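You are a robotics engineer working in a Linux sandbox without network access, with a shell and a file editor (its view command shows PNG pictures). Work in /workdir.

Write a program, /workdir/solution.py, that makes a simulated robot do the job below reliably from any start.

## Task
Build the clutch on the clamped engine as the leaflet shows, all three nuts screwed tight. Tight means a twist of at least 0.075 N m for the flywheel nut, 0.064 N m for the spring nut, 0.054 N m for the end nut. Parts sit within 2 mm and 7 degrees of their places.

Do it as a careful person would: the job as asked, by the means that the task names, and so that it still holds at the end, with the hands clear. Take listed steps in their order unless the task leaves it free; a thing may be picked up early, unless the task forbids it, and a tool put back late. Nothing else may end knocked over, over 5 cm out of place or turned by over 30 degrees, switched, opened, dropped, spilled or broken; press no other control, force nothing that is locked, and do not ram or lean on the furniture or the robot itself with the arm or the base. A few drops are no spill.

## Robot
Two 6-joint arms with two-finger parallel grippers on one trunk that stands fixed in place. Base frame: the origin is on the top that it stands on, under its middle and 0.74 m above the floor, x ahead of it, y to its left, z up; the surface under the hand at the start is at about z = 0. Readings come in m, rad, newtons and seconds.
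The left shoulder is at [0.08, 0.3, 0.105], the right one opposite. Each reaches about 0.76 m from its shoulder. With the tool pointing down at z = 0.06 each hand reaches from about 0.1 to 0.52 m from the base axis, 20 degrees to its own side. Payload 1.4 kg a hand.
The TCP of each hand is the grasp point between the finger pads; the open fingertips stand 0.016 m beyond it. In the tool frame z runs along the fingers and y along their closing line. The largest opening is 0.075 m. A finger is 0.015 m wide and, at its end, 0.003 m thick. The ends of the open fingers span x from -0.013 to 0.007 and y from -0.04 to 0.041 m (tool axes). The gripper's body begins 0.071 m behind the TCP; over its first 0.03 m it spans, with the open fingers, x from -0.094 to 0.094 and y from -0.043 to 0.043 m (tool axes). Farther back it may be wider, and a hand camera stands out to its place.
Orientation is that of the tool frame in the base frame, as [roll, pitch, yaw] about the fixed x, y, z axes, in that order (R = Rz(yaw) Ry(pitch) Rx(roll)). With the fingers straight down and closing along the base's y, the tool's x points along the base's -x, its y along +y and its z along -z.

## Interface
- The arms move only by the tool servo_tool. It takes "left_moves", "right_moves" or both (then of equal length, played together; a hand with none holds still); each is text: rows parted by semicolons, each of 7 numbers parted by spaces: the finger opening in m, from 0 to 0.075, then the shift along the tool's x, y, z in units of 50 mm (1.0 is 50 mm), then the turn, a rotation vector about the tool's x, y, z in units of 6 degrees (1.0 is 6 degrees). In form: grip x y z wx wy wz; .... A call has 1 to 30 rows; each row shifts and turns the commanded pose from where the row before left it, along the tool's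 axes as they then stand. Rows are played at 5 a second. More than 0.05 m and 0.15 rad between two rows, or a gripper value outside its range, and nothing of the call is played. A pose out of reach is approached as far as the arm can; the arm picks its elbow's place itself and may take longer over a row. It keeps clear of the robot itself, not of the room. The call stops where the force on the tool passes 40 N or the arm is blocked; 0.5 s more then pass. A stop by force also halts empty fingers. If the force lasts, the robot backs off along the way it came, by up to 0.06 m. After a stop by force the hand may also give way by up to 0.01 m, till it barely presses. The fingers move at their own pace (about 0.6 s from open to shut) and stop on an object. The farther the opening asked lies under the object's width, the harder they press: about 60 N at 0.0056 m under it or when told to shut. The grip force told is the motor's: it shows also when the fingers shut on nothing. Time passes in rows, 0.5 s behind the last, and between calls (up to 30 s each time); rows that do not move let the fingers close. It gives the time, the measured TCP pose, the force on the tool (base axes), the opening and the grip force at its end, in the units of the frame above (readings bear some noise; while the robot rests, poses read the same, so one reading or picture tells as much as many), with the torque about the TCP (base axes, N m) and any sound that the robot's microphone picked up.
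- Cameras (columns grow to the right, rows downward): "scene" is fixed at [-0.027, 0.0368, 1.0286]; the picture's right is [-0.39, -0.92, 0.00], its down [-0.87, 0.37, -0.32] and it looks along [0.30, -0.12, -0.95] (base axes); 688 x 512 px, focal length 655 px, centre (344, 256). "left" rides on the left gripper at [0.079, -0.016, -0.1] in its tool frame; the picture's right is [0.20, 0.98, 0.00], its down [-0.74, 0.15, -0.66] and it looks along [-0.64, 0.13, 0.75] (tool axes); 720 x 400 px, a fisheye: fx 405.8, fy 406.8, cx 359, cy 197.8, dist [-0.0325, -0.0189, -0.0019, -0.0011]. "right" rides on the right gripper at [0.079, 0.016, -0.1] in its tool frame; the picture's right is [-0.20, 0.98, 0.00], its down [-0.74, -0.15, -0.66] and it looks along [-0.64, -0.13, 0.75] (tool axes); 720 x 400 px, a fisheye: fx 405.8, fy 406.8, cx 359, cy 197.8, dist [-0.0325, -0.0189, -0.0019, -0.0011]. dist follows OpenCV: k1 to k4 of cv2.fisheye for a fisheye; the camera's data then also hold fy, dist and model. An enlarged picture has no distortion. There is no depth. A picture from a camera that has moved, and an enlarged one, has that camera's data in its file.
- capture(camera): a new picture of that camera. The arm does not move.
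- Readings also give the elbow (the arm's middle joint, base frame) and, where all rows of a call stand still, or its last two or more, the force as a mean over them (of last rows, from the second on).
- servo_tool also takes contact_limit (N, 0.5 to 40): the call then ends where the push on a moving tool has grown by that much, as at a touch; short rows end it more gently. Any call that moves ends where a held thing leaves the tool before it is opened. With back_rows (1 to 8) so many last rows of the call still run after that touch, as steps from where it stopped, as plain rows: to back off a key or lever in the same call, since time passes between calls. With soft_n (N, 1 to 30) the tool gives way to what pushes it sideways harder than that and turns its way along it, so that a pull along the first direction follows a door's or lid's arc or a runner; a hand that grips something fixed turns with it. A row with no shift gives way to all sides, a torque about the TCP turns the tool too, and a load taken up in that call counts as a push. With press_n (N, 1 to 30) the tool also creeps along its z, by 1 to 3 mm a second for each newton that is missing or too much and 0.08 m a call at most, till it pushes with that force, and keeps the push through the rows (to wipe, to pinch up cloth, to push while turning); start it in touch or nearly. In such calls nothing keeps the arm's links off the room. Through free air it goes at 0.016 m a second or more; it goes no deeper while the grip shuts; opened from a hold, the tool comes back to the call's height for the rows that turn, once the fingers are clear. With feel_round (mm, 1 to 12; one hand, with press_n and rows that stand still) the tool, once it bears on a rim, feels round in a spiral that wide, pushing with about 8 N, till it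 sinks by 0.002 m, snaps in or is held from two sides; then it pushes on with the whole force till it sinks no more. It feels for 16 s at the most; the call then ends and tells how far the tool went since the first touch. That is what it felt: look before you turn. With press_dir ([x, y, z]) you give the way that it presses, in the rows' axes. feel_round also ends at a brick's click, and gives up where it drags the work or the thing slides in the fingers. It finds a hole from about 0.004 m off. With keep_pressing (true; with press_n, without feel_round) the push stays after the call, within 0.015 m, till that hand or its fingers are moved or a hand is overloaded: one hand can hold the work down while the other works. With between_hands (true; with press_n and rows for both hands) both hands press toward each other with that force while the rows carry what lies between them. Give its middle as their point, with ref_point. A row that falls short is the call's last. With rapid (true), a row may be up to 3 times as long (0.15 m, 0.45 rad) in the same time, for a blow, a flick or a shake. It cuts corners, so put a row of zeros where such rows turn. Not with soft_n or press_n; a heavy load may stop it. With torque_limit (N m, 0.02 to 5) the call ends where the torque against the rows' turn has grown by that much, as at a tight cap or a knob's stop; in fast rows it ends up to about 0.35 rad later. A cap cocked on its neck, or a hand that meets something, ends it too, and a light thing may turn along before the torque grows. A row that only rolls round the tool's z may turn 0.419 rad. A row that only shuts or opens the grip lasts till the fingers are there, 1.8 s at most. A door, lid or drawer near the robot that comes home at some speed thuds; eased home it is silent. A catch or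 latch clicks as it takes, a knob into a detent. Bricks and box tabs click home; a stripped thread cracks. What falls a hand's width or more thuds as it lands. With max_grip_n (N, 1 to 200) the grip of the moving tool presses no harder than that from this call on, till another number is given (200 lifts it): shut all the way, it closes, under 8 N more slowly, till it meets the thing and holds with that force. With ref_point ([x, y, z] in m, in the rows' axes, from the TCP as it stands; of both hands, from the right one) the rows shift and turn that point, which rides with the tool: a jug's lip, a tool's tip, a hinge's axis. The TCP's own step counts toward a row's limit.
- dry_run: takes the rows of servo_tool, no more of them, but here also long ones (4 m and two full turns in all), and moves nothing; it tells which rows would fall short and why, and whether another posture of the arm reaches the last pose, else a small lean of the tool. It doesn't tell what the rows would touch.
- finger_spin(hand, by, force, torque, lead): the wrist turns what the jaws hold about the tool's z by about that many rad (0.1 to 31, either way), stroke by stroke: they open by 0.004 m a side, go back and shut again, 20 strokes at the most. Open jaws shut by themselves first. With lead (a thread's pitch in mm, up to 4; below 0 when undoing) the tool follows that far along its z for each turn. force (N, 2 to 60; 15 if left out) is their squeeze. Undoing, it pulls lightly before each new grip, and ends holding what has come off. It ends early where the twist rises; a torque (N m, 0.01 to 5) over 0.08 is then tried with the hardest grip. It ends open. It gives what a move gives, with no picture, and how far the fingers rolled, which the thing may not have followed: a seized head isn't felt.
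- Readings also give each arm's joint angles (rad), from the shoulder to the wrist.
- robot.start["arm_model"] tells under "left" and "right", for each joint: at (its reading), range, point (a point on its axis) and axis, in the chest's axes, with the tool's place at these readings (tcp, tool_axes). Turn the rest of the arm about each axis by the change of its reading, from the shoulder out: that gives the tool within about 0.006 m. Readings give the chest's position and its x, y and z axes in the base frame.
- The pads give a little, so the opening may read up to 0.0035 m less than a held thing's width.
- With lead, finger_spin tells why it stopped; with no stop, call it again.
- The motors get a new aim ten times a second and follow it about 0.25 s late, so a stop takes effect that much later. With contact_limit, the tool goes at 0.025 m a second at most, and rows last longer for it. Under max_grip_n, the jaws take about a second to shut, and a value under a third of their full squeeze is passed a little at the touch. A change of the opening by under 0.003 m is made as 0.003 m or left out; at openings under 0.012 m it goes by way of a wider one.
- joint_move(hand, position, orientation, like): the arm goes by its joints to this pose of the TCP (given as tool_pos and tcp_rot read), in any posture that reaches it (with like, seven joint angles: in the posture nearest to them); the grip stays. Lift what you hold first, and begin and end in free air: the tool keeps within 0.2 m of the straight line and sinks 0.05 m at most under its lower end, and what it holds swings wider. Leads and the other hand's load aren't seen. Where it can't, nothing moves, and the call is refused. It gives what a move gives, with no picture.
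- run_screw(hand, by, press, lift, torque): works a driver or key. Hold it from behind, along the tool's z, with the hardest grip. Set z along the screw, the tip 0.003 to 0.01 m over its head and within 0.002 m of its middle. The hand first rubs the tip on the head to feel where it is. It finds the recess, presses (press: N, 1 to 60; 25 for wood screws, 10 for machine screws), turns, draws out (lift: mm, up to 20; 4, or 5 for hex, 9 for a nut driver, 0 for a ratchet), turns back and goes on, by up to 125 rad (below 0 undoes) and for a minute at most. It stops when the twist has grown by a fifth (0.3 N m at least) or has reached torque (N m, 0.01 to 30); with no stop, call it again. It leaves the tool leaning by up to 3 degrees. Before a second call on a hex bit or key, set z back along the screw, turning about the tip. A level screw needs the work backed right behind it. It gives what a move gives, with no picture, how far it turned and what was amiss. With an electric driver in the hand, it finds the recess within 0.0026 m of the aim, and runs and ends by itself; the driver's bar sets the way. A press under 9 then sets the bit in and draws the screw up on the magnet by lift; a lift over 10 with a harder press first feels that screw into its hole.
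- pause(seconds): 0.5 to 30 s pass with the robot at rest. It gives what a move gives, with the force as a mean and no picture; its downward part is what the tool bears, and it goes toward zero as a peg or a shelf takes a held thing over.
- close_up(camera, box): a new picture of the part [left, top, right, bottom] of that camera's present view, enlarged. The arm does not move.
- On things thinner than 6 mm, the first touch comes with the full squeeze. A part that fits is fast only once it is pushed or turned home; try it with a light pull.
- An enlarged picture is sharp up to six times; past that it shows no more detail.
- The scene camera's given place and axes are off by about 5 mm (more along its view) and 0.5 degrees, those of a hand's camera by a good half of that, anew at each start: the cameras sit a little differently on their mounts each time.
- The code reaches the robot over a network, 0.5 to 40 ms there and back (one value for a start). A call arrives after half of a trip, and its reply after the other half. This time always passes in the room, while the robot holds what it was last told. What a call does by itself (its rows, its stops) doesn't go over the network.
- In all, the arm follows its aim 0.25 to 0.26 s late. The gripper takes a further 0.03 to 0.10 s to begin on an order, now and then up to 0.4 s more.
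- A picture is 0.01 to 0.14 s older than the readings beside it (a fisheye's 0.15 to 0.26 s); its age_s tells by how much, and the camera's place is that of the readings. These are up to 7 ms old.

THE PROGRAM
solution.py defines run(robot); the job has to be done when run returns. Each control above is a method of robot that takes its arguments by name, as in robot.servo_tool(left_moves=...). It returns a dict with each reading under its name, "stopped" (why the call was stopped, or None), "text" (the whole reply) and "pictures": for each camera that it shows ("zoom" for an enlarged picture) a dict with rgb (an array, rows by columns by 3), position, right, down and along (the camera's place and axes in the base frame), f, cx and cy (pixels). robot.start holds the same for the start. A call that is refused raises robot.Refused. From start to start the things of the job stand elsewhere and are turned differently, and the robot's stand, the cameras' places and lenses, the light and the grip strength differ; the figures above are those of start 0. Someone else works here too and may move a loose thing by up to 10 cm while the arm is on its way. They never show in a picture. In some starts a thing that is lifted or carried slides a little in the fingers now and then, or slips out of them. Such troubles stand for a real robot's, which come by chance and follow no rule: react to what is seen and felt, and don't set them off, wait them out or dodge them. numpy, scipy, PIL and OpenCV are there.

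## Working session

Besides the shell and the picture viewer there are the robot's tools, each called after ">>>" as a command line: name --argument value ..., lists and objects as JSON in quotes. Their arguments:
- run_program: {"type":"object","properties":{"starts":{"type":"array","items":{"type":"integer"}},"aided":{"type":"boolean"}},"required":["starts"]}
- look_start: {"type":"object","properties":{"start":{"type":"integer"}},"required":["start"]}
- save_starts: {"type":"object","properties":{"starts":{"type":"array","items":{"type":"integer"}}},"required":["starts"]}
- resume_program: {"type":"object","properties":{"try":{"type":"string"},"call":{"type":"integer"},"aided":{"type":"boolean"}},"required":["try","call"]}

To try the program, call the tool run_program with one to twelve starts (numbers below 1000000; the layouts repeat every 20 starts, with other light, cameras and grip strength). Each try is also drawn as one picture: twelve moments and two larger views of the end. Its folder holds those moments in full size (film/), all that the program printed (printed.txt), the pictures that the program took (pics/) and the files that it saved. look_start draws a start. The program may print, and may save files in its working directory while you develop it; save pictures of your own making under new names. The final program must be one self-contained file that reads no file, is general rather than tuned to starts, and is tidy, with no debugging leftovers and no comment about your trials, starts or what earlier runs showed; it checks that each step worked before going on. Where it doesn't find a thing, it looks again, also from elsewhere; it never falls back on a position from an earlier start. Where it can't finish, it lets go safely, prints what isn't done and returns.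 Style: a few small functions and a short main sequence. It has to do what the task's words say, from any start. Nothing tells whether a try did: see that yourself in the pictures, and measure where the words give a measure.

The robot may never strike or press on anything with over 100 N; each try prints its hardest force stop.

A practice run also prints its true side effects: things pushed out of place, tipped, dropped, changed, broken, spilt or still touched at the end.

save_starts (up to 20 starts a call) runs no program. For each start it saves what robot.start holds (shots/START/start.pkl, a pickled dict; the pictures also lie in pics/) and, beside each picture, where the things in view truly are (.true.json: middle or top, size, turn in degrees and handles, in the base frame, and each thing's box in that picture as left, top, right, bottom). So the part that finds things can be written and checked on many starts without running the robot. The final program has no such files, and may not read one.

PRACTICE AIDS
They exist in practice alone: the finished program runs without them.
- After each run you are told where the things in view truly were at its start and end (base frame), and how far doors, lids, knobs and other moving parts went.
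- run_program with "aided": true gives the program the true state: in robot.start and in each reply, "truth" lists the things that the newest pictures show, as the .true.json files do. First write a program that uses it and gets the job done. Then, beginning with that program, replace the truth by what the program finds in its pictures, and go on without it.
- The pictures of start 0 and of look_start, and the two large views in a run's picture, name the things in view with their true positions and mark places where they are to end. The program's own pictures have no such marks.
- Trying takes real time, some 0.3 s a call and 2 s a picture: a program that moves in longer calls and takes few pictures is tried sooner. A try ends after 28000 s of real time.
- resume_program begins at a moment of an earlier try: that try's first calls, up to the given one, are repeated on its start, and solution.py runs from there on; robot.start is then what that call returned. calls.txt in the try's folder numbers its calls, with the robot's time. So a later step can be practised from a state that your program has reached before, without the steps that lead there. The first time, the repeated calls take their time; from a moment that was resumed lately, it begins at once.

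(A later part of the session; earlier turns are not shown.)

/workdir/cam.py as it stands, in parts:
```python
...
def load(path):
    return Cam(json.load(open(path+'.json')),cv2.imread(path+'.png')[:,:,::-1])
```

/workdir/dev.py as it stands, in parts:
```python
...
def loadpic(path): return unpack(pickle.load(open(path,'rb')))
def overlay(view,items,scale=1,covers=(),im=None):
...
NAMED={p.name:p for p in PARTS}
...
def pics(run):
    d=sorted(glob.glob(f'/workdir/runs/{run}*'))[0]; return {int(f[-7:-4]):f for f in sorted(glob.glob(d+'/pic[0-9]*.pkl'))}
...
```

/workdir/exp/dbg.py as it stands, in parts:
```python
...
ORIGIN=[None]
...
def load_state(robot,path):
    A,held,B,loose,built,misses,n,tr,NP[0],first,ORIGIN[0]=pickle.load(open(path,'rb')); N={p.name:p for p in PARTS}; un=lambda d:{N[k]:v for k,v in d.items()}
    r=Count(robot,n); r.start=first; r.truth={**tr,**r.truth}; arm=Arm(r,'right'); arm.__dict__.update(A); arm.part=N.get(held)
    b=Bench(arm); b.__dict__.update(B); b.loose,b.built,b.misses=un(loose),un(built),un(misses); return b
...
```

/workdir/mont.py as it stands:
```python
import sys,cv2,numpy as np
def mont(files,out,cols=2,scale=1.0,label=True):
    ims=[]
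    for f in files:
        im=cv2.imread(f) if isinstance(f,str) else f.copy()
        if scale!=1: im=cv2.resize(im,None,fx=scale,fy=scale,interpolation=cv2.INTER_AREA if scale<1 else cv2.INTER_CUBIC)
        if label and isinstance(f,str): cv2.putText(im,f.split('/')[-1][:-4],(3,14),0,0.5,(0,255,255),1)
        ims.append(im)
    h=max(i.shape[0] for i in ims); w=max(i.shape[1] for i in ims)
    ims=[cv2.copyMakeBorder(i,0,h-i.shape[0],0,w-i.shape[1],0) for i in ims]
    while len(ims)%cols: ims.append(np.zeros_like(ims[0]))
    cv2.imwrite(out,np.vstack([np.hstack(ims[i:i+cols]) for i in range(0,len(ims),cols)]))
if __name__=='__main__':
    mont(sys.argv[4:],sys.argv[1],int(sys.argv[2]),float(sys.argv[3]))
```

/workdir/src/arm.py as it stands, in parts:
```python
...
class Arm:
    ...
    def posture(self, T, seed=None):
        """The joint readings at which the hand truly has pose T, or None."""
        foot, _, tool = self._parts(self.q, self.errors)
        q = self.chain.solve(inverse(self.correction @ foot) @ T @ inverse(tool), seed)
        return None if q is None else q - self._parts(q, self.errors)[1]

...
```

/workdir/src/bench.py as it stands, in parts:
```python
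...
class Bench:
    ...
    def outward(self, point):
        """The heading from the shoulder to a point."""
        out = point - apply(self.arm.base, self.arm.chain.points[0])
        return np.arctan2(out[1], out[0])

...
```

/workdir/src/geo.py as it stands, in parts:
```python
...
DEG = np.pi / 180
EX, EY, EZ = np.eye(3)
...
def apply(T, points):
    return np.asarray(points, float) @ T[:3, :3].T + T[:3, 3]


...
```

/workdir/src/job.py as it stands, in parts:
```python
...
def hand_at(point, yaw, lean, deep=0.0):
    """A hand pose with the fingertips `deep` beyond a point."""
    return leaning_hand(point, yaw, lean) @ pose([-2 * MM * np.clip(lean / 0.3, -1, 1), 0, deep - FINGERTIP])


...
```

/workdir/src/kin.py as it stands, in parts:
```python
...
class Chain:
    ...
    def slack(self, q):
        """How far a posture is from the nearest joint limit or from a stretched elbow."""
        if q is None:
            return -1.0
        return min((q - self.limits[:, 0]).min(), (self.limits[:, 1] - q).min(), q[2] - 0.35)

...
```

```bash
cd /workdir; grep -h "stroke\|TEST\|empty\|on shaft.*nut" runs/029_start0/log.txt | cut -c1-150
```

```text
[206 392]   on shaft flywheel nut 0.91 0.56 [ 0.49  0.24 99.38  0.13  0.06 47.49] z 99.8 <err 0.0 0.0 0.6 yaw 0 z99 t0>
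[211 410]   stroke 48 0.112 None 0.011 41.4 yaw -97 tz 0.05 <z99 y36 t0> right joints allow a turn about the tool's z of: [0.349, -3.84]
[217 431]   stroke 48 0.112 None 0.011 42.6 yaw -96 tz 0.06 <z98 y-157 t0> right joints allow a turn about the tool's z of: [0.349, -3.84]
[223 450]   stroke 48 0.112 None 0.011 42.0 yaw -97 tz 0.08 <z98 y10 t0> right joints allow a turn about the tool's z of: [0.349, -3.84]
[229 472]   stroke 48 0.112 None 0.011 44.0 yaw -97 tz 0.09 <z97 y177 t0> right joints allow a turn about the tool's z of: [0.349, -3.84]
[235 490]   stroke 48 0.112 None 0.011 42.5 yaw -97 tz 0.05 <z97 y-14 t0> right joints allow a turn about the tool's z of: [0.349, -3.84]
[241 509]   stroke 48 0.112 None 0.011 41.8 yaw -97 tz 0.1 <z97 y151 t0> right joints allow a turn about the tool's z of: [0.349, -3.84]
[247 531]   stroke 48 0.112 None 0.011 43.5 yaw -97 tz 0.07 <z96 y-42 t0> right joints allow a turn about the tool's z of: [0.349, -3.84]
[253 553]   stroke 48 0.112 None 0.011 42.6 yaw -97 tz 0.04 <z96 y128 t0> right joints allow a turn about the tool's z of: [0.349, -3.84]
[259 574]   stroke 48 0.112 None 0.011 42.5 yaw -97 tz 0.08 <z95 y-66 t0> right joints allow a turn about the tool's z of: [0.349, -3.84]
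[265 593]   stroke 48 0.112 None 0.011 42.1 yaw -97 tz 0.09 <z95 y101 t0> right joints allow a turn about the tool's z of: [0.349, -3.84]
[271 614]   stroke 48 0.112 None 0.011 45.2 yaw -97 tz 0.07 <z94 y-93 t0> right joints allow a turn about the tool's z of: [0.349, -3.84]
[277 631]   stroke 48 0.112 row 9  0.011 43.0 yaw 41 tz -0.12 <z94 y-133 t0> 
[283 640]   stroke 48 0.112 row 3  0.011 41.6 yaw 87 tz -0.15 <z94 y-133 t0> 
[284 642] TEST
[289 650]   stroke 48 0.146 row 6  0.011 41.5 yaw 67 tz -0.1 <z94 y-133 t0> 
[295 669]   stroke 48 0.18 None 0.011 42.2 yaw -96 tz 0.21 <z94 y-133 t0> right joints allow a turn about the tool's z of: [0.349, -3.84]
[301 693]   stroke 48 0.225 None 0.011 41.9 yaw -96 tz 0.16 <z94 y-133 t0> right joints allow a turn about the tool's z of: [0.349, -3.84]
[307 706]   stroke 63 0.18 row 3  0.011 59.8 yaw 85 tz -0.11 <z94 y-132 t0> 
[313 714]   stroke 63 0.225 row 6  0.011 60.3 yaw 68 tz -0.14 <z94 y-133 t0> 
[317 729]   empty 0.02 None
[320 748]   empty 0.04 None
[323 765]   empty 0.06 None
[326 769]   on shaft flywheel nut 0.97 0.75 [ 0.13 -0.33 94.01 -0.13  0.71 46.37] z 94.1 <err 0.0 0.0 -0.1 yaw -1 z94 t0>
[467 981]   on shaft spring nut 0.78 0.72 [  0.35   0.09 118.13  -0.18   0.3   32.8 ] z 118.5 <err 0.0 0.0 0.5 yaw 0 z118 t0>
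[472 998]   stroke 25 0.096 None 0.019 23.4 yaw -97 tz 0.05 <z118 y101 t0> right joints allow a turn about the tool's z of: [0.349, -3.84]
[478 1020]   stroke 25 0.096 None 0.019 22.3 yaw -97 tz 0.07 <z117 y-93 t0> right joints allow a turn about the tool's z of: [0.349, -3.84]
[484 1042]   stroke 25 0.096 None 0.019 22.1 yaw -97 tz 0.03 <z117 y77 t0> right joints allow a turn about the tool's z of: [0.349, -3.84]
[490 1064]   stroke 25 0.096 None 0.019 22.2 yaw -97 tz 0.07 <z117 y-118 t0> right joints allow a turn about the tool's z of: [0.349, -3.84]
[496 1086]   stroke 25 0.096 None 0.019 22.2 yaw -97 tz 0.06 <z116 y49 t0> right joints allow a turn about the tool's z of: [0.349, -3.84]
[502 1108]   stroke 25 0.096 None 0.019 22.4 yaw -97 tz 0.06 <z116 y-143 t0> right joints allow a turn about the tool's z of: [0.349, -3.84]
[508 1126]   stroke 25 0.096 None 0.019 22.3 yaw -96 tz 0.07 <z115 y23 t0> right joints allow a turn about the tool's z of: [0.349, -3.84]
[514 1149]   stroke 25 0.096 None 0.019 22.3 yaw -96 tz 0.01 <z115 y-168 t0> right joints allow a turn about the tool's z of: [0.349, -3.84]
[520 1171]   stroke 25 0.096 None 0.019 22.8 yaw -97 tz 0.1 <z114 y-2 t0> right joints allow a turn about the tool's z of: [0.349, -3.84]
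[526 1193]   stroke 25 0.096 None 0.019 22.5 yaw -97 tz 0.06 <z114 y168 t0> right joints allow a turn about the tool's z of: [0.349, -3.84]
[532 1215]   stroke 25 0.096 None 0.019 22.1 yaw -97 tz 0.1 <z114 y-28 t0> right joints allow a turn about the tool's z of: [0.349, -3.84]
[538 1232]   stroke 25 0.096 row 9  0.019 23.2 yaw 47 tz -0.1 <z113 y-66 t0> 
[544 1241]   stroke 25 0.096 row 3  0.019 22.2 yaw 94 tz -0.15 <z113 y-66 t0> 
[545 1242] TEST
[550 1249]   stroke 25 0.125 row 3  0.019 22.4 yaw 92 tz -0.12 <z113 y-66 t0> 
[556 1257]   stroke 25 0.154 row 3  0.019 23.6 yaw 90 tz -0.17 <z113 y-66 t0> 
[562 1275]   stroke 25 0.192 None 0.019 22.6 yaw -96 tz 0.19 <z113 y-67 t0> right joints allow a turn about the tool's z of: [0.349, -3.84]
[568 1288]   stroke 33 0.154 row 3  0.019 29.1 yaw 88 tz -0.14 <z113 y-63 t0> 
[574 1296]   stroke 33 0.192 row 3  0.019 29.6 yaw 89 tz -0.1 <z113 y-66 t0> 
[578 1301]   on shaft spring nut 0.75 0.96 [  0.61   0.27 113.23   0.24   0.44  32.8 ] z 114.0 <err 0.0 0.0 1.0 yaw 0 z113 t0>
[711 1482]   on shaft end nut 0.87 0.67 [  0.77   0.13 143.58  -0.24  -0.45 -27.33] z 144.3 <err 0.0 0.0 0.3 yaw 0 z144 t0>
[716 1498]   stroke 29 0.081 None 0.014 25.1 yaw -97 tz 0.06 <z143 y51 t1> right joints allow a turn about the tool's z of: [0.349, -1.047]
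[722 1520]   stroke 29 0.081 None 0.014 29.2 yaw -97 tz -0.02 <z143 y-142 t0> right joints allow a turn about the tool's z of: [0.349, -1.222]
[728 1539]   stroke 29 0.081 None 0.014 29.7 yaw -97 tz 0.07 <z142 y24 t0> right joints allow a turn about the tool's z of: [0.349, -3.84]
[734 1560]   stroke 29 0.081 None 0.014 28.8 yaw -98 tz -0.02 <z142 y-167 t0> right joints allow a turn about the tool's z of: [0.349, -1.396]
[740 1581]   stroke 29 0.081 None 0.014 24.3 yaw -97 tz 0.06 <z141 y-1 t0> right joints allow a turn about the tool's z of: [0.349, -3.84]
[746 1603]   stroke 29 0.081 None 0.014 30.0 yaw -97 tz 0.06 <z141 y170 t0> right joints allow a turn about the tool's z of: [0.349, -3.84]
[752 1624]   stroke 29 0.081 None 0.014 29.5 yaw -97 tz -0.03 <z141 y-28 t0> right joints allow a turn about the tool's z of: [0.349, -3.84]
[758 1644]   stroke 29 0.081 None 0.014 25.3 yaw -97 tz 0.05 <z140 y139 t0> right joints allow a turn about the tool's z of: [0.349, -3.84]
[764 1663]   stroke 29 0.081 None 0.014 28.9 yaw -97 tz 0.08 <z140 y-52 t1> right joints allow a turn about the tool's z of: [0.349, -3.84]
[770 1686]   stroke 29 0.081 None 0.014 29.6 yaw -97 tz 0.06 <z139 y114 t0> right joints allow a turn about the tool's z of: [0.349, -3.84]
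[776 1708]   stroke 29 0.081 None 0.014 28.8 yaw -97 tz 0.08 <z139 y-77 t0> right joints allow a turn about the tool's z of: [0.349, -3.84]
[782 1724]   stroke 29 0.081 row 8  0.014 24.6 yaw 48 tz -0.09 <z139 y-116 t0> 
[788 1733]   stroke 29 0.081 row 3  0.014 24.4 yaw 92 tz -0.18 <z139 y-115 t0> 
[789 1735] TEST
[794 1748]   stroke 29 0.105 row 23 0.014 24.0 yaw -50 tz -0.11 <z139 y-117 t0> 
[800 1770]   stroke 29 0.13 None 0.014 24.2 yaw -96 tz 0.21 <z139 y-118 t0> right joints allow a turn about the tool's z of: [0.349, -3.84]
[806 1794]   stroke 29 0.162 None 0.014 24.3 yaw -96 tz 0.18 <z139 y-118 t0> right joints allow a turn about the tool's z of: [0.349, -3.84]
[812 1807]   stroke 38 0.13 row 3  0.014 36.2 yaw 88 tz -0.15 <z139 y-115 t0> 
[818 1815]   stroke 38 0.162 row 3  0.014 34.8 yaw 82 tz -0.01 <z139 y-117 t0> 
[822 1819]   on shaft end nut 0.81 0.84 [  1.02  -0.05 138.51   0.78   0.12 -27.32] z 139.5 <err 0.0 0.0 0.5 yaw 0 z139 t0>
```

```bash
cd /workdir; ls runs/029_start0 | grep -v "pic[0-9]" | head -40; cat runs/029_start0/printed.txt | cut -c1-200 | head; for s in 0 9 12 15; do echo == $s; grep -B4 -A1 "TROUBLE" runs/029_start$s/log.txt | grep -v "search\|lookout" | cut -c1-230 | head -24; done
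```

```text
calls.txt
film
film.png
log.txt
pics
printed.txt
solution.py
state_01.pkl
state_02.pkl
state_03.pkl
state_04.pkl
state_05.pkl
state_06.pkl
state_07.pkl
state_08.pkl
state_09.pkl
state_10.pkl
state_11.pkl
Trying again: something is in the way to the small pinion.
== 0
[641 1391] STATE 09 call 641 real 782 cpu 110
[643 1395] small pinion grip 0.59 lean 10 open 0.037 [0.   0.   0.04]
[646 1402]   inspect 1.0 0.97 [-0.48 -0.48  1.12  0.26  0.06  0.51] <err -1.6 3.0 -0.1 yaw 0 z17 t0>
[648 1405]   STOP stopped in row 3 (right hand): the force on the tool changed by as much as was asked; the commanded pose now lies on the row's line, as far along as the tool got right joints allow a turn about the tool's z of: [
[648 1405] TROUBLE something is in the way to the small pinion <z17 y160 t0>
[648 1405] small pinion grip 0.59 lean 10 open 0.037 [0.   0.   0.04]
== 9
[140 239]   held 0.72 [  2.31  -1.24   0.62  18.42 -33.83  -8.38] y 2.63 0.013 <err -0.4 4.7 4.9 yaw 22 z28 t93>
[140 239] lay [-174.    210.     10.71] tilt 2
[145 256]   down [ 0.39  0.85  1.15  0.05  0.01 -0.1 ] [-1.05 -0.89  2.67]
[148 259]   inspect 0.14 0.03 [ 4.3   8.01 -0.19 -0.14  0.16 -9.81] <err 8.3 -9.6 1.6 yaw -6 z-2 t95>
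[148 259] TROUBLE the flywheel nut is not where it was <z-2 y-116 t95>
== 12
[554 1205]   on shaft spring nut 0.79 0.98 [  1.32   0.52 113.03   0.17   0.28  28.28] z 114.7 <err 0.0 0.0 1.7 yaw 0 z113 t0>
[554 1205] STATE 07 call 554 real 634 cpu 62
[556 1209] two-speed clutch bell grip 0.61 lean 10 open 0.048 [0.   0.   0.05]
[559 1216]   inspect 0.0 0.09 [ 7.78 11.27  0.19 -0.05 -0.09  3.68] <err -52.9 -8.4 0.3 yaw 3 z0 t0>
[559 1216] TROUBLE the two-speed clutch bell is not where it was <z0 y-84 t0>
--
[672 1400]   on shaft large pinion 0.86 0.79 [  0.41  -0.27 123.96   0.05  -0.12  13.25] z 124.3 <err 0.0 0.0 0.8 yaw 0 z124 t0>
[672 1400] STATE 09 call 672 real 758 cpu 86
[674 1403] small pinion grip 0.54 lean 10 open 0.037 [0.   0.   0.04]
[677 1409]   inspect 0.17 0.94 [-3.61  1.54 -0.89 -0.49 -0.78  9.66] <err -1.6 0.8 -1.9 yaw 10 z17 t0>
[677 1409] TROUBLE the small pinion is not where it was <z17 y160 t0>
== 15
[757 1481]   pressed 0 143.6 143.7 [5.1 2.2 3.1] <err 1.0 0.7 -0.3 yaw 0 z144 t0>
[760 1483]   engine 0.83 [-0.02  0.45  0.14  0.03 -0.01 -0.03]
[761 1483]   on shaft end nut 0.91 0.49 [  0.87   0.26 143.72  -0.06  -0.35 -27.74] z 144.3 <err 0.0 0.0 0.3 yaw 0 z144 t0>
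[762 1487]   STOP None right hand out of reach, approached as far as the arm can: row 12 (row 12: joint 4 at its end (1 is at the shoulder); short by 0.002 m and 0.052 rad) | right joints allow a turn about the tool's z of: [0.175
[762 1487] TROUBLE a pose is out of reach <z144 y-110 t0>
[766 1493]   engine 0.85 [ 0.    0.01 -0.21 -0.06  0.08  0.03]
[767 1493]   on shaft end nut 0.85 0.49 [  1.13   0.49 143.44   0.14  -0.42 -27.76] z 144.5 <err 0.0 0.0 0.5 yaw 0 z144 t0>
[768 1496]   STOP None right hand out of reach, approached as far as the arm can: row 10 (row 10: joint 4 at its end (1 is at the shoulder); short by 0.001 m and 0.052 rad) | right joints allow a turn about the tool's z of: [0.175
[768 1496] TROUBLE a pose is out of reach <z144 y-110 t0>
[772 1502]   engine 0.77 [-0.31  0.63 -0.04  0.01  0.17 -0.05]
[773 1502]   on shaft end nut 0.85 0.5 [  1.25   0.57 143.35   0.26  -0.32 -27.79] z 144.5 <err 0.0 0.0 0.5 yaw 0 z144 t0>
[774 1504]   STOP None right hand out of reach, approached as far as the arm can: row 10 (row 10: joint 4 at its end (1 is at the shoulder); short by 0.002 m and 0.052 rad) | right joints allow a turn about the tool's z of: [0.175
[774 1504] TROUBLE a pose is out of reach <z144 y-110 t0>
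[778 1510]   engine 0.79 [-0.34 -0.48 -0.33 -0.07  0.23  0.07]
[779 1510]   on shaft end nut 0.84 0.51 [  1.17   0.39 143.7    0.23  -0.22 -27.82] z 144.7 <err 0.0 0.0 0.7 yaw 0 z144 t0>
[780 1513]   STOP None right hand out of reach, approached as far as the arm can: row 10 (row 10: joint 4 at its end (1 is at the shoulder); short by 0.002 m and 0.052 rad) | right joints allow a turn about the tool's z of: [0.175
[780 1513] TROUBLE a pose is out of reach <z144 y-110 t0>
[784 1519]   engine 0.85 [ 0.03  0.29 -0.06 -0.01  0.08  0.09]
[785 1519]   on shaft end nut 0.85 0.46 [  1.02   0.53 143.45   0.21  -0.41 -27.85] z 144.4 <err 0.0 0.0 0.4 yaw 0 z144 t0>
[786 1522]   STOP None right hand out of reach, approached as far as the arm can: row 10 (row 10: joint 4 at its end (1 is at the shoulder); short by 0.002 m and 0.052 rad) | right joints allow a turn about the tool's z of: [0.175
[786 1522] TROUBLE a pose is out of reach <z144 y-110 t0>
[790 1528]   engine 0.83 [-0.12 -0.09 -0.32 -0.05  0.09  0.08]
[791 1528]   on shaft end nut 0.86 0.43 [  1.02   0.5  143.54   0.38  -0.28 -27.88] z 144.5 <err 0.0 0.0 0.5 yaw 0 z144 t0>
[792 1531]   STOP None right hand out of reach, approached as far as the arm can: row 10 (row 10: joint 4 at its end (1 is at the shoulder); short by 0.002 m and 0.052 rad) | right joints allow a turn about the tool's z of: [0.175
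```

```bash
cd /workdir; cat dev.py | head -60; cat /tmp/p.py | head -30; cat ed.py; cat py
```

```text
import pickle,glob,json,sys,time,os
for _f in ['src/geo','src/view','src/kin','src/shapes','src/arm','src/bench','src/find','src/job','exp/dbg']:
    if os.path.exists(f'/workdir/{_f}.py'): exec(compile(open(f'/workdir/{_f}.py').read(),f'/workdir/{_f}.py','exec'))
from mont import mont
def note(*a): 
    if VERB[0]: print(*[round(float(x),3) if isinstance(x,float) else x for x in a])
VERB=[True]
def keep(v,*a,**k): return v
def loadpic(path): return unpack(pickle.load(open(path,'rb')))
def overlay(view,items,scale=1,covers=(),im=None):
    if im is None:
        im=(255*(view.rgb[:,:,::-1]/255.)**0.75).astype(np.uint8)
        if scale!=1: im=cv2.resize(im,None,fx=scale,fy=scale,interpolation=cv2.INTER_CUBIC)
    for k,(shape,T) in enumerate(items):
        P,t,_=visible_edges(view,shape,T,covers)
        for u in view.project(apply(T,P)):
            u=(u+0.5)*scale-0.5
            cv2.circle(im,tuple(int(round(x*16)) for x in u),14,[(0,255,255),(0,0,255),(255,0,255),(0,255,0)][k%4],-1,cv2.LINE_AA,4)
    return im
def start(s): return pickle.load(open(f'/workdir/shots/{s}/start.pkl','rb'))
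def truth(s):
    d={}
    for c in ['scene','right','left']:
        for t in json.load(open(f'/workdir/shots/{s%20}/pics/000_{c}.true.json'))['things']: d[t['name']]=t
    return d
_EX={0:.3355,1:.3355,2:.3355,3:.2855,4:.3355,5:.2855,6:.2855,7:.2855,8:.3355,9:.3355,10:.2855,11:.3355,12:.2855,13:.3355,14:.3355,15:.3355,16:.3355,17:.2855,18:.2855,19:.2855}
_EY={0:-.131,1:-.131,2:-.131,3:-.181,4:-.131,5:-.081,6:-.181,7:-.081,8:-.081,9:-.231,10:-.081,11:-.131,12:-.181,13:-.131,14:-.131,15:-.131,16:-.181,17:-.131,18:-.081,19:-.081}
def engine_at(s): return np.array([_EX[s%20]-.0005,_EY[s%20]+.001,0])
NAMED={p.name:p for p in PARTS}
def survey(path):
    path=sorted(glob.glob(f'/workdir/runs/{path}*'))[0]; d=pickle.load(open(path+'/survey.pkl','rb')); s=int(path.split('start')[-1])
    class R: start=d['start']
    A=Arm(R,'right'); A.__dict__.update(d['arm']); b=Bench(A); b.views=[unpack(v) for v in d['views']]
    return b,{p:np.array(d['truth'][p.name]['centre'])-engine_at(s) for p in PARTS if p.name in d['truth']},d['truth']
def pics(run):
    d=sorted(glob.glob(f'/workdir/runs/{run}*'))[0]; return {int(f[-7:-4]):f for f in sorted(glob.glob(d+'/pic[0-9]*.pkl'))}
def show(run,ids,out='v/a.png',size=360,cols=4,fit=True):
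    F=pics(run); ims=[]
    for i in ids:
        v=loadpic(F[i]); m=v.meta; items=[]
        if fit and m.get('fit') is not None: items=[(NAMED[m['name']].shape,m['fit'])]
        im=overlay(v,items); im=cv2.resize(im,(size,size*im.shape[0]//im.shape[1]),interpolation=cv2.INTER_AREA)
        cv2.putText(im,f"{i} {m.get('name','')[-12:]} {m.get('what','')} {m.get('quality',0):.2f}",(3,14),0,0.5,(0,255,255),1); ims.append(im)
    mont(ims,out,cols)
from dev import *
VERB[0]=False
for run in sys.argv[1:]:
    f=f'/tmp/loose_{run}.pkl'
    b,C,T=survey(run); b.arm.part=None; b.chart()
    if os.path.exists(f): b.loose={NAMED[k]:v for k,v in pickle.load(open(f,'rb')).items()}
    else:
        for p in sorted(PARTS, key=lambda part: -np.linalg.norm(part.colour[:2]) - part.radius * 10): search_stances(b,p,b.views,2,0.68)
        pickle.dump({p.name:v for p,v in b.loose.items()},open(f,'wb'))
    print(run,len(b.loose)); p=FLYWHEEL_NUT; print('  err',(p.middle(b.loose[p])-C[p])*1000,np.arccos(b.loose[p][2,2])/DEG)
    for q in PARTS[:2]: b.loose.pop(q); b.built[q]=upright(EZ*q.seat,0.7)
    VERB[0]=True; t=time.time()
    try:
        for k in range(3):
            g=plan_grip(b,p); P=b.loose.pop(p); ok=best_seat(b,p,g.hand,0.03)[0]<np.inf and not tilt_left(g.hand)
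            print('     aside',np.arcsin((P@g.hand)[2,1])/DEG,'at',apply(g.hand,EZ*FINGERTIP)/MM)
            if ok: break
            b.arm.part,b.arm.held,b.arm.width=p,inverse(g.hand),p.girth; L=best_lay(b,p); print('   lay',p.middle(L)*1000,np.arccos(L[2,2])/DEG,'hand lean',angle_between((L@g.hand)[:3,2],-EZ)/DEG,tilt_left(g.hand)/DEG); b.arm.part=None
            b.loose[p]=upright([*L[:2,3],0],heading(L)) if L[2,2]>0.7 else L
    except Trouble as e: print('TROUBLE',e)
    print('      t',round(time.time()-t,1))
    VERB[0]=False
def sub(f,a,b,n=1):
    f=f if '/' in f else f'src/{f}.py'
    s=open(f).read(); assert s.count(a)>=1,(f,a); assert n==0 or s.count(a)==1,('many',f,a); open(f,'w').write(s.replace(a,b))
def between(f,a,b,new):
    f=f if '/' in f else f'src/{f}.py'
    s=open(f).read(); i=s.index(a); j=s.index(b,i) if b else len(s); open(f,'w').write(s[:i]+new+s[j:])
#!/bin/bash
cd /workdir; ulimit -v 3000000; OMP_NUM_THREADS=1 OPENBLAS_NUM_THREADS=1 PYTHONPATH=$PYTHONPATH:/workdir:/workdir/exp exec timeout ${TMO:-500} python3 "$@"
```

```bash
cd /workdir; sed -n '/flywheel nut grip/,/TROUBLE/p' runs/029_start9/log.txt | head -30 | cut -c1-250; echo; sed -n '/TROUBLE the flywheel nut/,/on shaft flywheel nut/p' runs/029_start9/log.txt | grep -v "search\|lookout" | cut -c1-200 | head -60
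```

```text
[122 201] flywheel nut grip 10.16 lean 36 open 0.02 [-0.02  0.01  0.03]
[126 222]   engine 0.76 [-1.36 -1.69 -0.95 -0.09  0.11 -0.15]
[127 222]   inspect 0.86 0.03 [-1.23 -1.16 -1.91 -1.18 -0.14  0.04] <err 0.9 0.4 1.5 yaw 1 z7 t95>
[131 227]   inspect 0.95 0.0 [ 0.43  1.51 -0.08  1.2  -0.13  0.27] <err 1.6 -0.7 1.1 yaw -2 z7 t95>
[136 235]   at [-1.35 -0.95 -1.36  0.16 -0.33  0.07] [-0.2  0.8  5.3]
[140 239]   held 0.72 [  2.31  -1.24   0.62  18.42 -33.83  -8.38] y 2.63 0.013 <err -0.4 4.7 4.9 yaw 22 z28 t93>
[140 239] lay [-174.    210.     10.71] tilt 2
[145 256]   down [ 0.39  0.85  1.15  0.05  0.01 -0.1 ] [-1.05 -0.89  2.67]
[148 259]   inspect 0.14 0.03 [ 4.3   8.01 -0.19 -0.14  0.16 -9.81] <err 8.3 -9.6 1.6 yaw -6 z-2 t95>
[148 259] TROUBLE the flywheel nut is not where it was <z-2 y-116 t95>
[198 334] flywheel nut grip 0.26 lean 0 open 0.03 [0.   0.   0.05]
[202 366]   inspect 0.85 0.9 [-1.38 -0.21 -0.72  0.95 -1.67  0.28] <err -3.4 -2.8 -0.1 yaw 5 z-2 t95>
[206 371]   inspect 0.89 0.59 [ 0.44  0.13 -0.91 -0.    0.45 -0.05] <err -2.4 -2.9 -0.5 yaw 3 z-2 t95>
[208 374]   at [ 0.68 -0.32 -0.33 -0.22 -0.05 -0.06] [ 0.1  0.1 -0.1]
[212 380]   held 0.87 [-0.14  0.57  0.1   0.26 -1.13 -0.23] y 0.4 0.013 <err -2.4 -3.1 0.3 yaw 3 z42 t93>
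[212 380] lay [-174.  210.    7.] tilt 90
[216 408]   down [ 0.46  0.49 -1.31 -0.13  0.32  0.05] [-0.19 -0.82  2.4 ]
[219 410]   inspect 0.87 0.83 [-0.91  0.41 -0.17 -0.03  2.56  0.69] <err -3.4 -4.0 0.4 yaw 4 z-2 t94>
[219 410] flywheel nut grip 2.71 lean 44 open 0.03 [0.   0.   0.05]
[222 418]   inspect 0.91 0.75 [ 1.67  0.27 -1.03 -0.52  0.84 -0.76] <err -3.2 -2.9 -1.4 yaw 1 z-2 t94>
[226 424]   inspect 0.96 0.59 [-0.58  0.48  0.74  0.28 -0.23 -0.13] <err -2.9 -3.8 -1.0 yaw 2 z-2 t94>
[228 427]   at [ 0.61 -0.05  0.13  0.07 -0.06 -0.03] [0.5 0.6 0.2]
[232 432]   held 0.98 [ 0.2  -0.66  0.23 -0.77 -0.51 -2.06] y 0.38 0.013 <err -3.7 -3.4 -1.0 yaw 5 z42 t93>
[232 432] lay [-174.    210.     10.17] tilt 14
[237 450]   down [ 0.26 -0.99 -0.52 -0.38 -0.14 -0.28] [-0.5   0.18  2.07]
[240 454]   inspect 0.92 0.98 [-1.52 -1.51  1.27  2.01  0.42  7.79] <err -2.8 -3.8 1.0 yaw 1 z0 t0>
[240 454] flywheel nut grip 0.72 lean 18 open 0.028 [0.   0.   0.05]
[243 462]   inspect 0.9 0.82 [ 1.94 -1.77 -1.59 -1.16 -0.32 -0.42] <err -3.9 -1.6 -0.6 yaw 0 z0 t0>
[247 467]   inspect 0.88 0.02 [-0.61  0.17 -0.37  0.5  -0.06 -0.36] <err -3.3 -2.0 -1.0 yaw 0 z0 t0>
[249 470]   at [-0.06 -0.42 -0.16  0.01 -0.16  0.18] [0.  0.9 1.1]

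[148 259] TROUBLE the flywheel nut is not where it was <z-2 y-116 t95>
[198 334] chart [ 0.   -0.02  0.  ] (np.float64(-0.35699999999999993), np.float64(0.3420000000000007)) [268. -24.   0.   0.   0.   0.] [ 60.83 133.53   0.     0.     0.   -15.39] [  -4.66 -184.96    0
[198 334] found yellow clutch shoe standing 0.95 [ -54.26 -152.7    19.61] <err -0.3 1.3 -0.4 yaw -0 z17 t0>
[198 334] found end nut standing 0.87 [ 69.62 157.37  20.75] <err 1.6 -1.6 -1.2 yaw 0 z17 t0>
[198 334] found spring nut standing 0.91 [  -4.46 -158.3    19.44] <err -0.5 -2.3 -1.6 yaw 0 z17 t0>
[198 334] found clutch spring standing 0.98 [103.2  -84.27   5.88] <err 0.2 -2.3 0.9 yaw 0 z0 t0>
[198 334] found two-speed clutch bell standing 0.87 [-79.76  93.31  20.49] <err -3.8 -1.7 -0.5 yaw -0 z0 t0>
[198 334] found pressure plate standing 0.92 [  5.35 123.22  17.61] <err -0.7 1.2 -1.4 yaw -0 z17 t0>
[198 334] found large pinion standing 0.95 [  46.12 -158.68   20.56] <err 0.1 -0.7 -0.4 yaw -1 z17 t0>
[198 334] found small pinion standing 1.0 [100.88  96.63  20.28] <err -2.1 0.6 -0.7 yaw -0 z17 t0>
[198 334] found flywheel nut lying 0.9 [-194.93  215.38    5.2 ] <err -3.9 -2.6 -1.8 yaw -1 z-2 t95>
[198 334] flywheel nut grip 0.26 lean 0 open 0.03 [0.   0.   0.05]
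[202 366]   inspect 0.85 0.9 [-1.38 -0.21 -0.72  0.95 -1.67  0.28] <err -3.4 -2.8 -0.1 yaw 5 z-2 t95>
[206 371]   inspect 0.89 0.59 [ 0.44  0.13 -0.91 -0.    0.45 -0.05] <err -2.4 -2.9 -0.5 yaw 3 z-2 t95>
[208 374]   at [ 0.68 -0.32 -0.33 -0.22 -0.05 -0.06] [ 0.1  0.1 -0.1]
[212 380]   held 0.87 [-0.14  0.57  0.1   0.26 -1.13 -0.23] y 0.4 0.013 <err -2.4 -3.1 0.3 yaw 3 z42 t93>
[212 380] lay [-174.  210.    7.] tilt 90
[216 408]   down [ 0.46  0.49 -1.31 -0.13  0.32  0.05] [-0.19 -0.82  2.4 ]
[219 410]   inspect 0.87 0.83 [-0.91  0.41 -0.17 -0.03  2.56  0.69] <err -3.4 -4.0 0.4 yaw 4 z-2 t94>
[219 410] flywheel nut grip 2.71 lean 44 open 0.03 [0.   0.   0.05]
[222 418]   inspect 0.91 0.75 [ 1.67  0.27 -1.03 -0.52  0.84 -0.76] <err -3.2 -2.9 -1.4 yaw 1 z-2 t94>
[226 424]   inspect 0.96 0.59 [-0.58  0.48  0.74  0.28 -0.23 -0.13] <err -2.9 -3.8 -1.0 yaw 2 z-2 t94>
[228 427]   at [ 0.61 -0.05  0.13  0.07 -0.06 -0.03] [0.5 0.6 0.2]
[232 432]   held 0.98 [ 0.2  -0.66  0.23 -0.77 -0.51 -2.06] y 0.38 0.013 <err -3.7 -3.4 -1.0 yaw 5 z42 t93>
[232 432] lay [-174.    210.     10.17] tilt 14
[237 450]   down [ 0.26 -0.99 -0.52 -0.38 -0.14 -0.28] [-0.5   0.18  2.07]
[240 454]   inspect 0.92 0.98 [-1.52 -1.51  1.27  2.01  0.42  7.79] <err -2.8 -3.8 1.0 yaw 1 z0 t0>
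[240 454] flywheel nut grip 0.72 lean 18 open 0.028 [0.   0.   0.05]
[243 462]   inspect 0.9 0.82 [ 1.94 -1.77 -1.59 -1.16 -0.32 -0.42] <err -3.9 -1.6 -0.6 yaw 0 z0 t0>
[247 467]   inspect 0.88 0.02 [-0.61  0.17 -0.37  0.5  -0.06 -0.36] <err -3.3 -2.0 -1.0 yaw 0 z0 t0>
[249 470]   at [-0.06 -0.42 -0.16  0.01 -0.16  0.18] [0.  0.9 1.1]
[253 475]   held 0.86 [ 0.37  0.89  1.57 -2.14  0.79  0.47] y 0.58 0.011 <err -4.1 -2.9 0.2 yaw 1 z50 t1>
[257 483]   held 0.83 [-0.12 -0.01 -0.03 -0.04  0.51  0.07] y 0.54 0.011 <err -0.2 0.9 0.7 yaw 0 z148 t1>
[258 483]   engine 0.91 [-0.26 -0.97  0.34  0.03  0.1   0.16]
[258 483]   off [-0.02 -0.33  0.29  0.06 -0.03  0.17] <err 0.3 0.1 0.4 yaw 0 z148 t1>
[259 485]   pressed 0 138.9 136.3 [2.3 1.3 0.8] <err 0.0 -0.2 1.0 yaw 0 z135 t1>
[260 488]   pressed 0 98.8 100.1 [2.6 1.  3.9] <err -0.2 -0.4 0.8 yaw 0 z99 t0>
[263 491]   engine 0.89 [ 0.25  0.36 -0.37 -0.02 -0.22 -0.1 ]
[264 491]   on shaft flywheel nut 0.95 0.66 [  0.45   0.11  99.29   0.1    0.01 104.97] z 99.7 <err 0.0 0.0 0.4 yaw -0 z99 t0>
```

```bash
cd /workdir; cat > /tmp/a.py <<'E'
from dev import *
def ids(run,calls):
    return [i for i,f in pics(run).items() if pickle.load(open(f,'rb')).get('call') in calls]
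ims=[]
for run,calls in (('029_start9',(127,131,140,148)),('029_start12',(677,)),):
    F=pics(run)
    for i in ids(run,calls):
        v=loadpic(F[i]); m=v.meta; im=overlay(v,[(NAMED[m['name']].shape,m['fit'])]); im=cv2.resize(im,(440,440*im.shape[0]//im.shape[1]),interpolation=cv2.INTER_AREA)
        cv2.putText(im,f"{run[-2:]} {i} {m.get('name','')[-12:]} {m.get('what','')} {m.get('quality',0):.2f}",(3,14),0,0.5,(0,255,255),1); ims.append(im)
mont(ims,'v/a.png',3)
E
./py /tmp/a.py; sed -n '/TROUBLE the small pinion/,/on shaft small/p' runs/029_start12/log.txt | grep -v "search\|lookout\|found" | cut -c1-200 | head -20
```

```text
[677 1409] TROUBLE the small pinion is not where it was <z17 y160 t0>
[720 1478] chart [-0.05  0.02  0.  ] (np.float64(-0.35899999999999993), np.float64(0.3460000000000007)) [270.  -70.    0.    0.    0.   10.5] [  4.49 136.36   0.     0.     0.     0.19] [  42.71 -155.
[720 1478] small pinion grip 0.54 lean 10 open 0.037 [0.   0.   0.04]
[723 1494]   inspect 1.0 0.91 [ 0.2  -0.76  0.03  0.19 -0.03 -0.02] <err -0.9 0.9 -0.8 yaw 0 z17 t0>
[727 1498]   inspect 0.98 0.91 [ 0.46 -0.25  0.41 -0.07  0.02 -0.08] <err -0.6 0.5 -0.4 yaw 0 z17 t0>
[730 1503]   at [0.36 0.28 0.53 0.   0.11 0.  ] [-0.8  0.5 -0.3]
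[734 1508]   held 0.89 [-0.83 -0.32 -0.05 -0.13  0.04  0.37] y 0.24 0.019 <err -0.0 0.3 1.0 yaw -1 z50 t1>
[738 1514]   held 1.0 [ 0.05  0.11 -0.12  0.03 -0.07 -0.  ] y 0.22 0.019 <err 1.0 -0.2 -0.2 yaw -0 z148 t0>
[739 1514]   engine 0.9 [ 0.27  0.45  0.1  -0.08  0.02 -0.16]
[739 1514]   off [-0.36 -0.26 -0.26 -0.24  0.29  0.28] <err 0.6 0.1 -0.4 yaw -0 z148 t0>
[740 1516]   pressed 0 141.5 139.7 [2.  0.1 1.2] <err -0.6 0.1 -0.8 yaw 0 z140 t0>
[743 1518]   held 0.99 [ 0.06  0.13 -0.13  0.03 -0.04  0.02] y 0.2 0.019 <err -0.3 -0.5 -0.1 yaw 0 z141 t0>
[744 1518]   engine 0.88 [-0.05  0.01  0.11  0.01  0.01  0.12]
[744 1518]   off [ 0.82  0.23 -1.23  0.01 -0.01 -0.14] <err -0.3 -0.4 -0.2 yaw 0 z141 t0>
[747 1522]   engine 0.88 [ 0.1  -0.8   0.02  0.06 -0.05  0.13]
[747 1522]   off [-0.32 -1.77  0.34 -0.09  0.1   0.14] <err 0.5 0.0 -0.7 yaw -0 z142 t0>
[750 1525]   engine 0.89 [ 0.07 -0.34 -0.21 -0.   -0.05 -0.01]
[750 1525]   off [ 0.42 -0.39  1.04 -0.08 -0.04 -0.1 ] <err 0.0 0.4 0.0 yaw 0 z143 t0>
[753 1528]   engine 0.88 [-0.17  0.24  0.13  0.03  0.04 -0.06]
[753 1528]   off [-0.82 -0.12 -0.17 -0.09  0.05 -0.02] <err 0.4 -0.5 -0.2 yaw 0 z142 t0>
```

View /workdir/v/a.png

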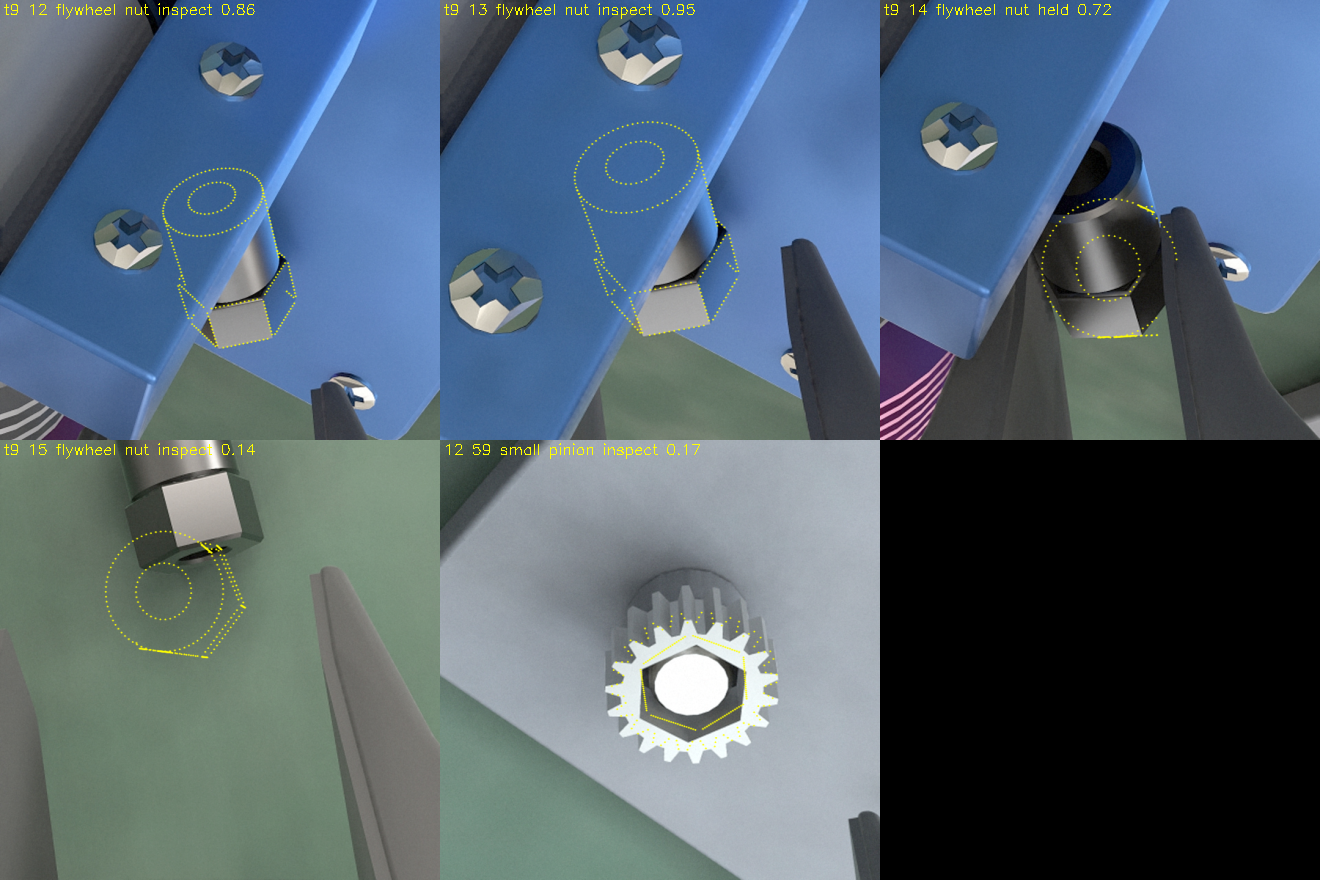

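```bash
cd /workdir; cat > /tmp/b.py <<'E'
from dev import *
class R: 
    Refused=Exception
    def __init__(s): s.start={}
for run in ('029_start15','029_start0','029_start9','029_start12','028_start3'):
    b=load_state(R(),f'runs/{run}/state_10.pkl'); A=b.arm; out=b.outward(np.zeros(3))
    print(run,ORIGIN[0],A.errors[:6]/DEG, np.linalg.norm(apply(A.base,A.chain.points[0])[:2]))
    for z in (0.147,0.141):
      for lean in (0,0.1,0.2,0.3,0.4):
        q=None; S=[]
        for y in np.linspace(-1.7,1.7,11):
            q=A.posture(hand_at(EZ*z,out+y,lean),q); S.append(A.chain.slack(q))
        print(z,lean,np.round(S,2))
E
./py /tmp/b.py
```

```text
029_start15 [ 0.34 -0.13  0.  ] [ 0.07 -0.08  0.29 -6.02 -0.02 -0.88] 0.32192352793437645
0.147 0 [-0.07 -0.09 -0.11 -0.13 -0.15 -0.15 -0.15 -0.13 -0.11 -0.09 -0.07]
0.147 0.1 [-0.09 -0.06 -0.04 -0.02 -0.01 -0.01 -0.02 -0.03 -0.05 -0.07 -0.1 ]
0.147 0.2 [-0.11 -0.04  0.03  0.08  0.11  0.12  0.11  0.07  0.01 -0.06 -0.13]
0.147 0.3 [-0.13 -0.01  0.1   0.18  0.24  0.25  0.23  0.16  0.07 -0.05 -0.17]
0.147 0.4 [-0.17  0.    0.16  0.29  0.36  0.38  0.35  0.26  0.12 -0.05 -0.22]
0.141 0 [-0.05 -0.07 -0.09 -0.11 -0.12 -0.12 -0.12 -0.1  -0.08 -0.06 -0.04]
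0.141 0.1 [-0.06 -0.04 -0.01  0.    0.01  0.01  0.01 -0.   -0.02 -0.05 -0.07]
0.141 0.2 [-0.08 -0.01  0.06  0.11  0.14  0.15  0.13  0.09  0.04 -0.03 -0.11]
0.141 0.3 [-0.11  0.01  0.12  0.21  0.26  0.28  0.25  0.19  0.09 -0.03 -0.15]
0.141 0.4 [-0.14  0.03  0.19  0.31  0.39  0.41  0.37  0.28  0.14 -0.02 -0.19]
029_start0 [ 0.34 -0.13  0.  ] [ 0.07 -0.09  0.3   1.31  1.77  0.77] 0.32432234291395484
0.147 0 [0.07 0.06 0.04 0.02 0.01 0.01 0.01 0.02 0.04 0.05 0.07]
0.147 0.1 [0.05 0.08 0.1  0.12 0.13 0.13 0.13 0.12 0.1  0.08 0.05]
0.147 0.2 [0.03 0.1  0.16 0.21 0.24 0.25 0.24 0.21 0.16 0.09 0.02]
0.147 0.3 [-0.    0.11  0.21  0.3   0.36  0.37  0.35  0.3   0.21  0.1  -0.01]
0.147 0.4 [-0.04  0.11  0.27  0.39  0.47  0.49  0.47  0.38  0.26  0.11 -0.05]
0.141 0 [0.09 0.08 0.06 0.05 0.04 0.04 0.04 0.05 0.06 0.08 0.09]
0.141 0.1 [0.08 0.1  0.13 0.14 0.16 0.16 0.15 0.14 0.12 0.1  0.07]
0.141 0.2 [0.05 0.12 0.18 0.24 0.27 0.28 0.27 0.23 0.18 0.12 0.05]
0.141 0.3 [0.02 0.13 0.24 0.33 0.38 0.4  0.38 0.32 0.23 0.13 0.01]
0.141 0.4 [-0.02  0.14  0.29  0.41  0.49  0.52  0.49  0.41  0.28  0.13 -0.03]
029_start9 [ 0.34 -0.23  0.  ] [ 0.   -0.11  0.2  -0.74 -0.62 -0.7 ] 0.28274320376165407
0.147 0 [0.05 0.05 0.04 0.03 0.03 0.02 0.03 0.03 0.04 0.05 0.05]
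0.147 0.1 [0.03 0.07 0.09 0.11 0.13 0.13 0.13 0.11 0.09 0.07 0.03]
0.147 0.2 [0.01 0.08 0.14 0.19 0.23 0.24 0.23 0.19 0.14 0.08 0.01]
0.147 0.3 [-0.02  0.09  0.19  0.27  0.33  0.35  0.33  0.27  0.19  0.09 -0.02]
0.147 0.4 [-0.06  0.09  0.23  0.35  0.43  0.46  0.43  0.35  0.23  0.09 -0.06]
0.141 0 [0.08 0.07 0.06 0.06 0.05 0.05 0.05 0.06 0.06 0.07 0.08]
0.141 0.1 [0.06 0.09 0.12 0.14 0.15 0.16 0.15 0.14 0.12 0.09 0.06]
0.141 0.2 [0.03 0.1  0.17 0.22 0.25 0.26 0.25 0.22 0.17 0.1  0.03]
0.141 0.3 [0.   0.11 0.21 0.3  0.35 0.37 0.35 0.3  0.21 0.11 0.  ]
0.141 0.4 [-0.04  0.11  0.26  0.37  0.45  0.48  0.45  0.37  0.25  0.11 -0.04]
029_start12 [ 0.29 -0.18  0.  ] [ 0.05 -0.21  0.75  1.01 -0.25  1.08] 0.2535920868784396
0.147 0 [0.08 0.08 0.08 0.08 0.08 0.07 0.08 0.08 0.08 0.08 0.08]
0.147 0.1 [0.06 0.09 0.12 0.15 0.16 0.17 0.16 0.15 0.13 0.1  0.07]
0.147 0.2 [0.04 0.1  0.17 0.22 0.25 0.26 0.25 0.22 0.17 0.11 0.04]
0.147 0.3 [0.   0.11 0.2  0.28 0.33 0.35 0.34 0.29 0.21 0.11 0.01]
0.147 0.4 [-0.03  0.1   0.23  0.34  0.42  0.45  0.42  0.35  0.24  0.11 -0.03]
0.141 0 [0.1  0.1  0.1  0.1  0.1  0.1  0.1  0.1  0.11 0.11 0.1 ]
0.141 0.1 [0.08 0.12 0.15 0.17 0.19 0.19 0.19 0.17 0.15 0.12 0.09]
0.141 0.2 [0.06 0.13 0.19 0.24 0.27 0.28 0.27 0.24 0.2  0.13 0.07]
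0.141 0.3 [0.03 0.13 0.23 0.3  0.36 0.38 0.36 0.31 0.23 0.14 0.04]
0.141 0.4 [-0.01  0.12  0.26  0.37  0.44  0.47  0.45  0.38  0.27  0.13 -0.  ]
028_start3 [ 0.29 -0.18  0.  ] [ 0.05 -0.3   0.46  0.75 -1.12  0.86] 0.2526450752638672
0.147 0 [0.07 0.08 0.08 0.08 0.07 0.07 0.07 0.07 0.08 0.08 0.07]
0.147 0.1 [0.06 0.09 0.12 0.15 0.16 0.17 0.16 0.15 0.12 0.09 0.06]
0.147 0.2 [0.03 0.1  0.16 0.21 0.25 0.26 0.25 0.22 0.17 0.1  0.03]
0.147 0.3 [-0.    0.1   0.2   0.28  0.33  0.35  0.34  0.29  0.21  0.11  0.  ]
0.147 0.4 [-0.04  0.09  0.23  0.34  0.42  0.45  0.42  0.35  0.24  0.1  -0.03]
0.141 0 [0.1 0.1 0.1 0.1 0.1 0.1 0.1 0.1 0.1 0.1 0.1]
0.141 0.1 [0.08 0.11 0.15 0.17 0.18 0.19 0.19 0.17 0.15 0.12 0.08]
0.141 0.2 [0.05 0.12 0.19 0.24 0.27 0.28 0.27 0.24 0.19 0.13 0.06]
0.141 0.3 [0.02 0.12 0.22 0.3  0.36 0.38 0.36 0.31 0.23 0.13 0.03]
0.141 0.4 [-0.02  0.12  0.25  0.37  0.44  0.47  0.45  0.38  0.26  0.13 -0.01]
```

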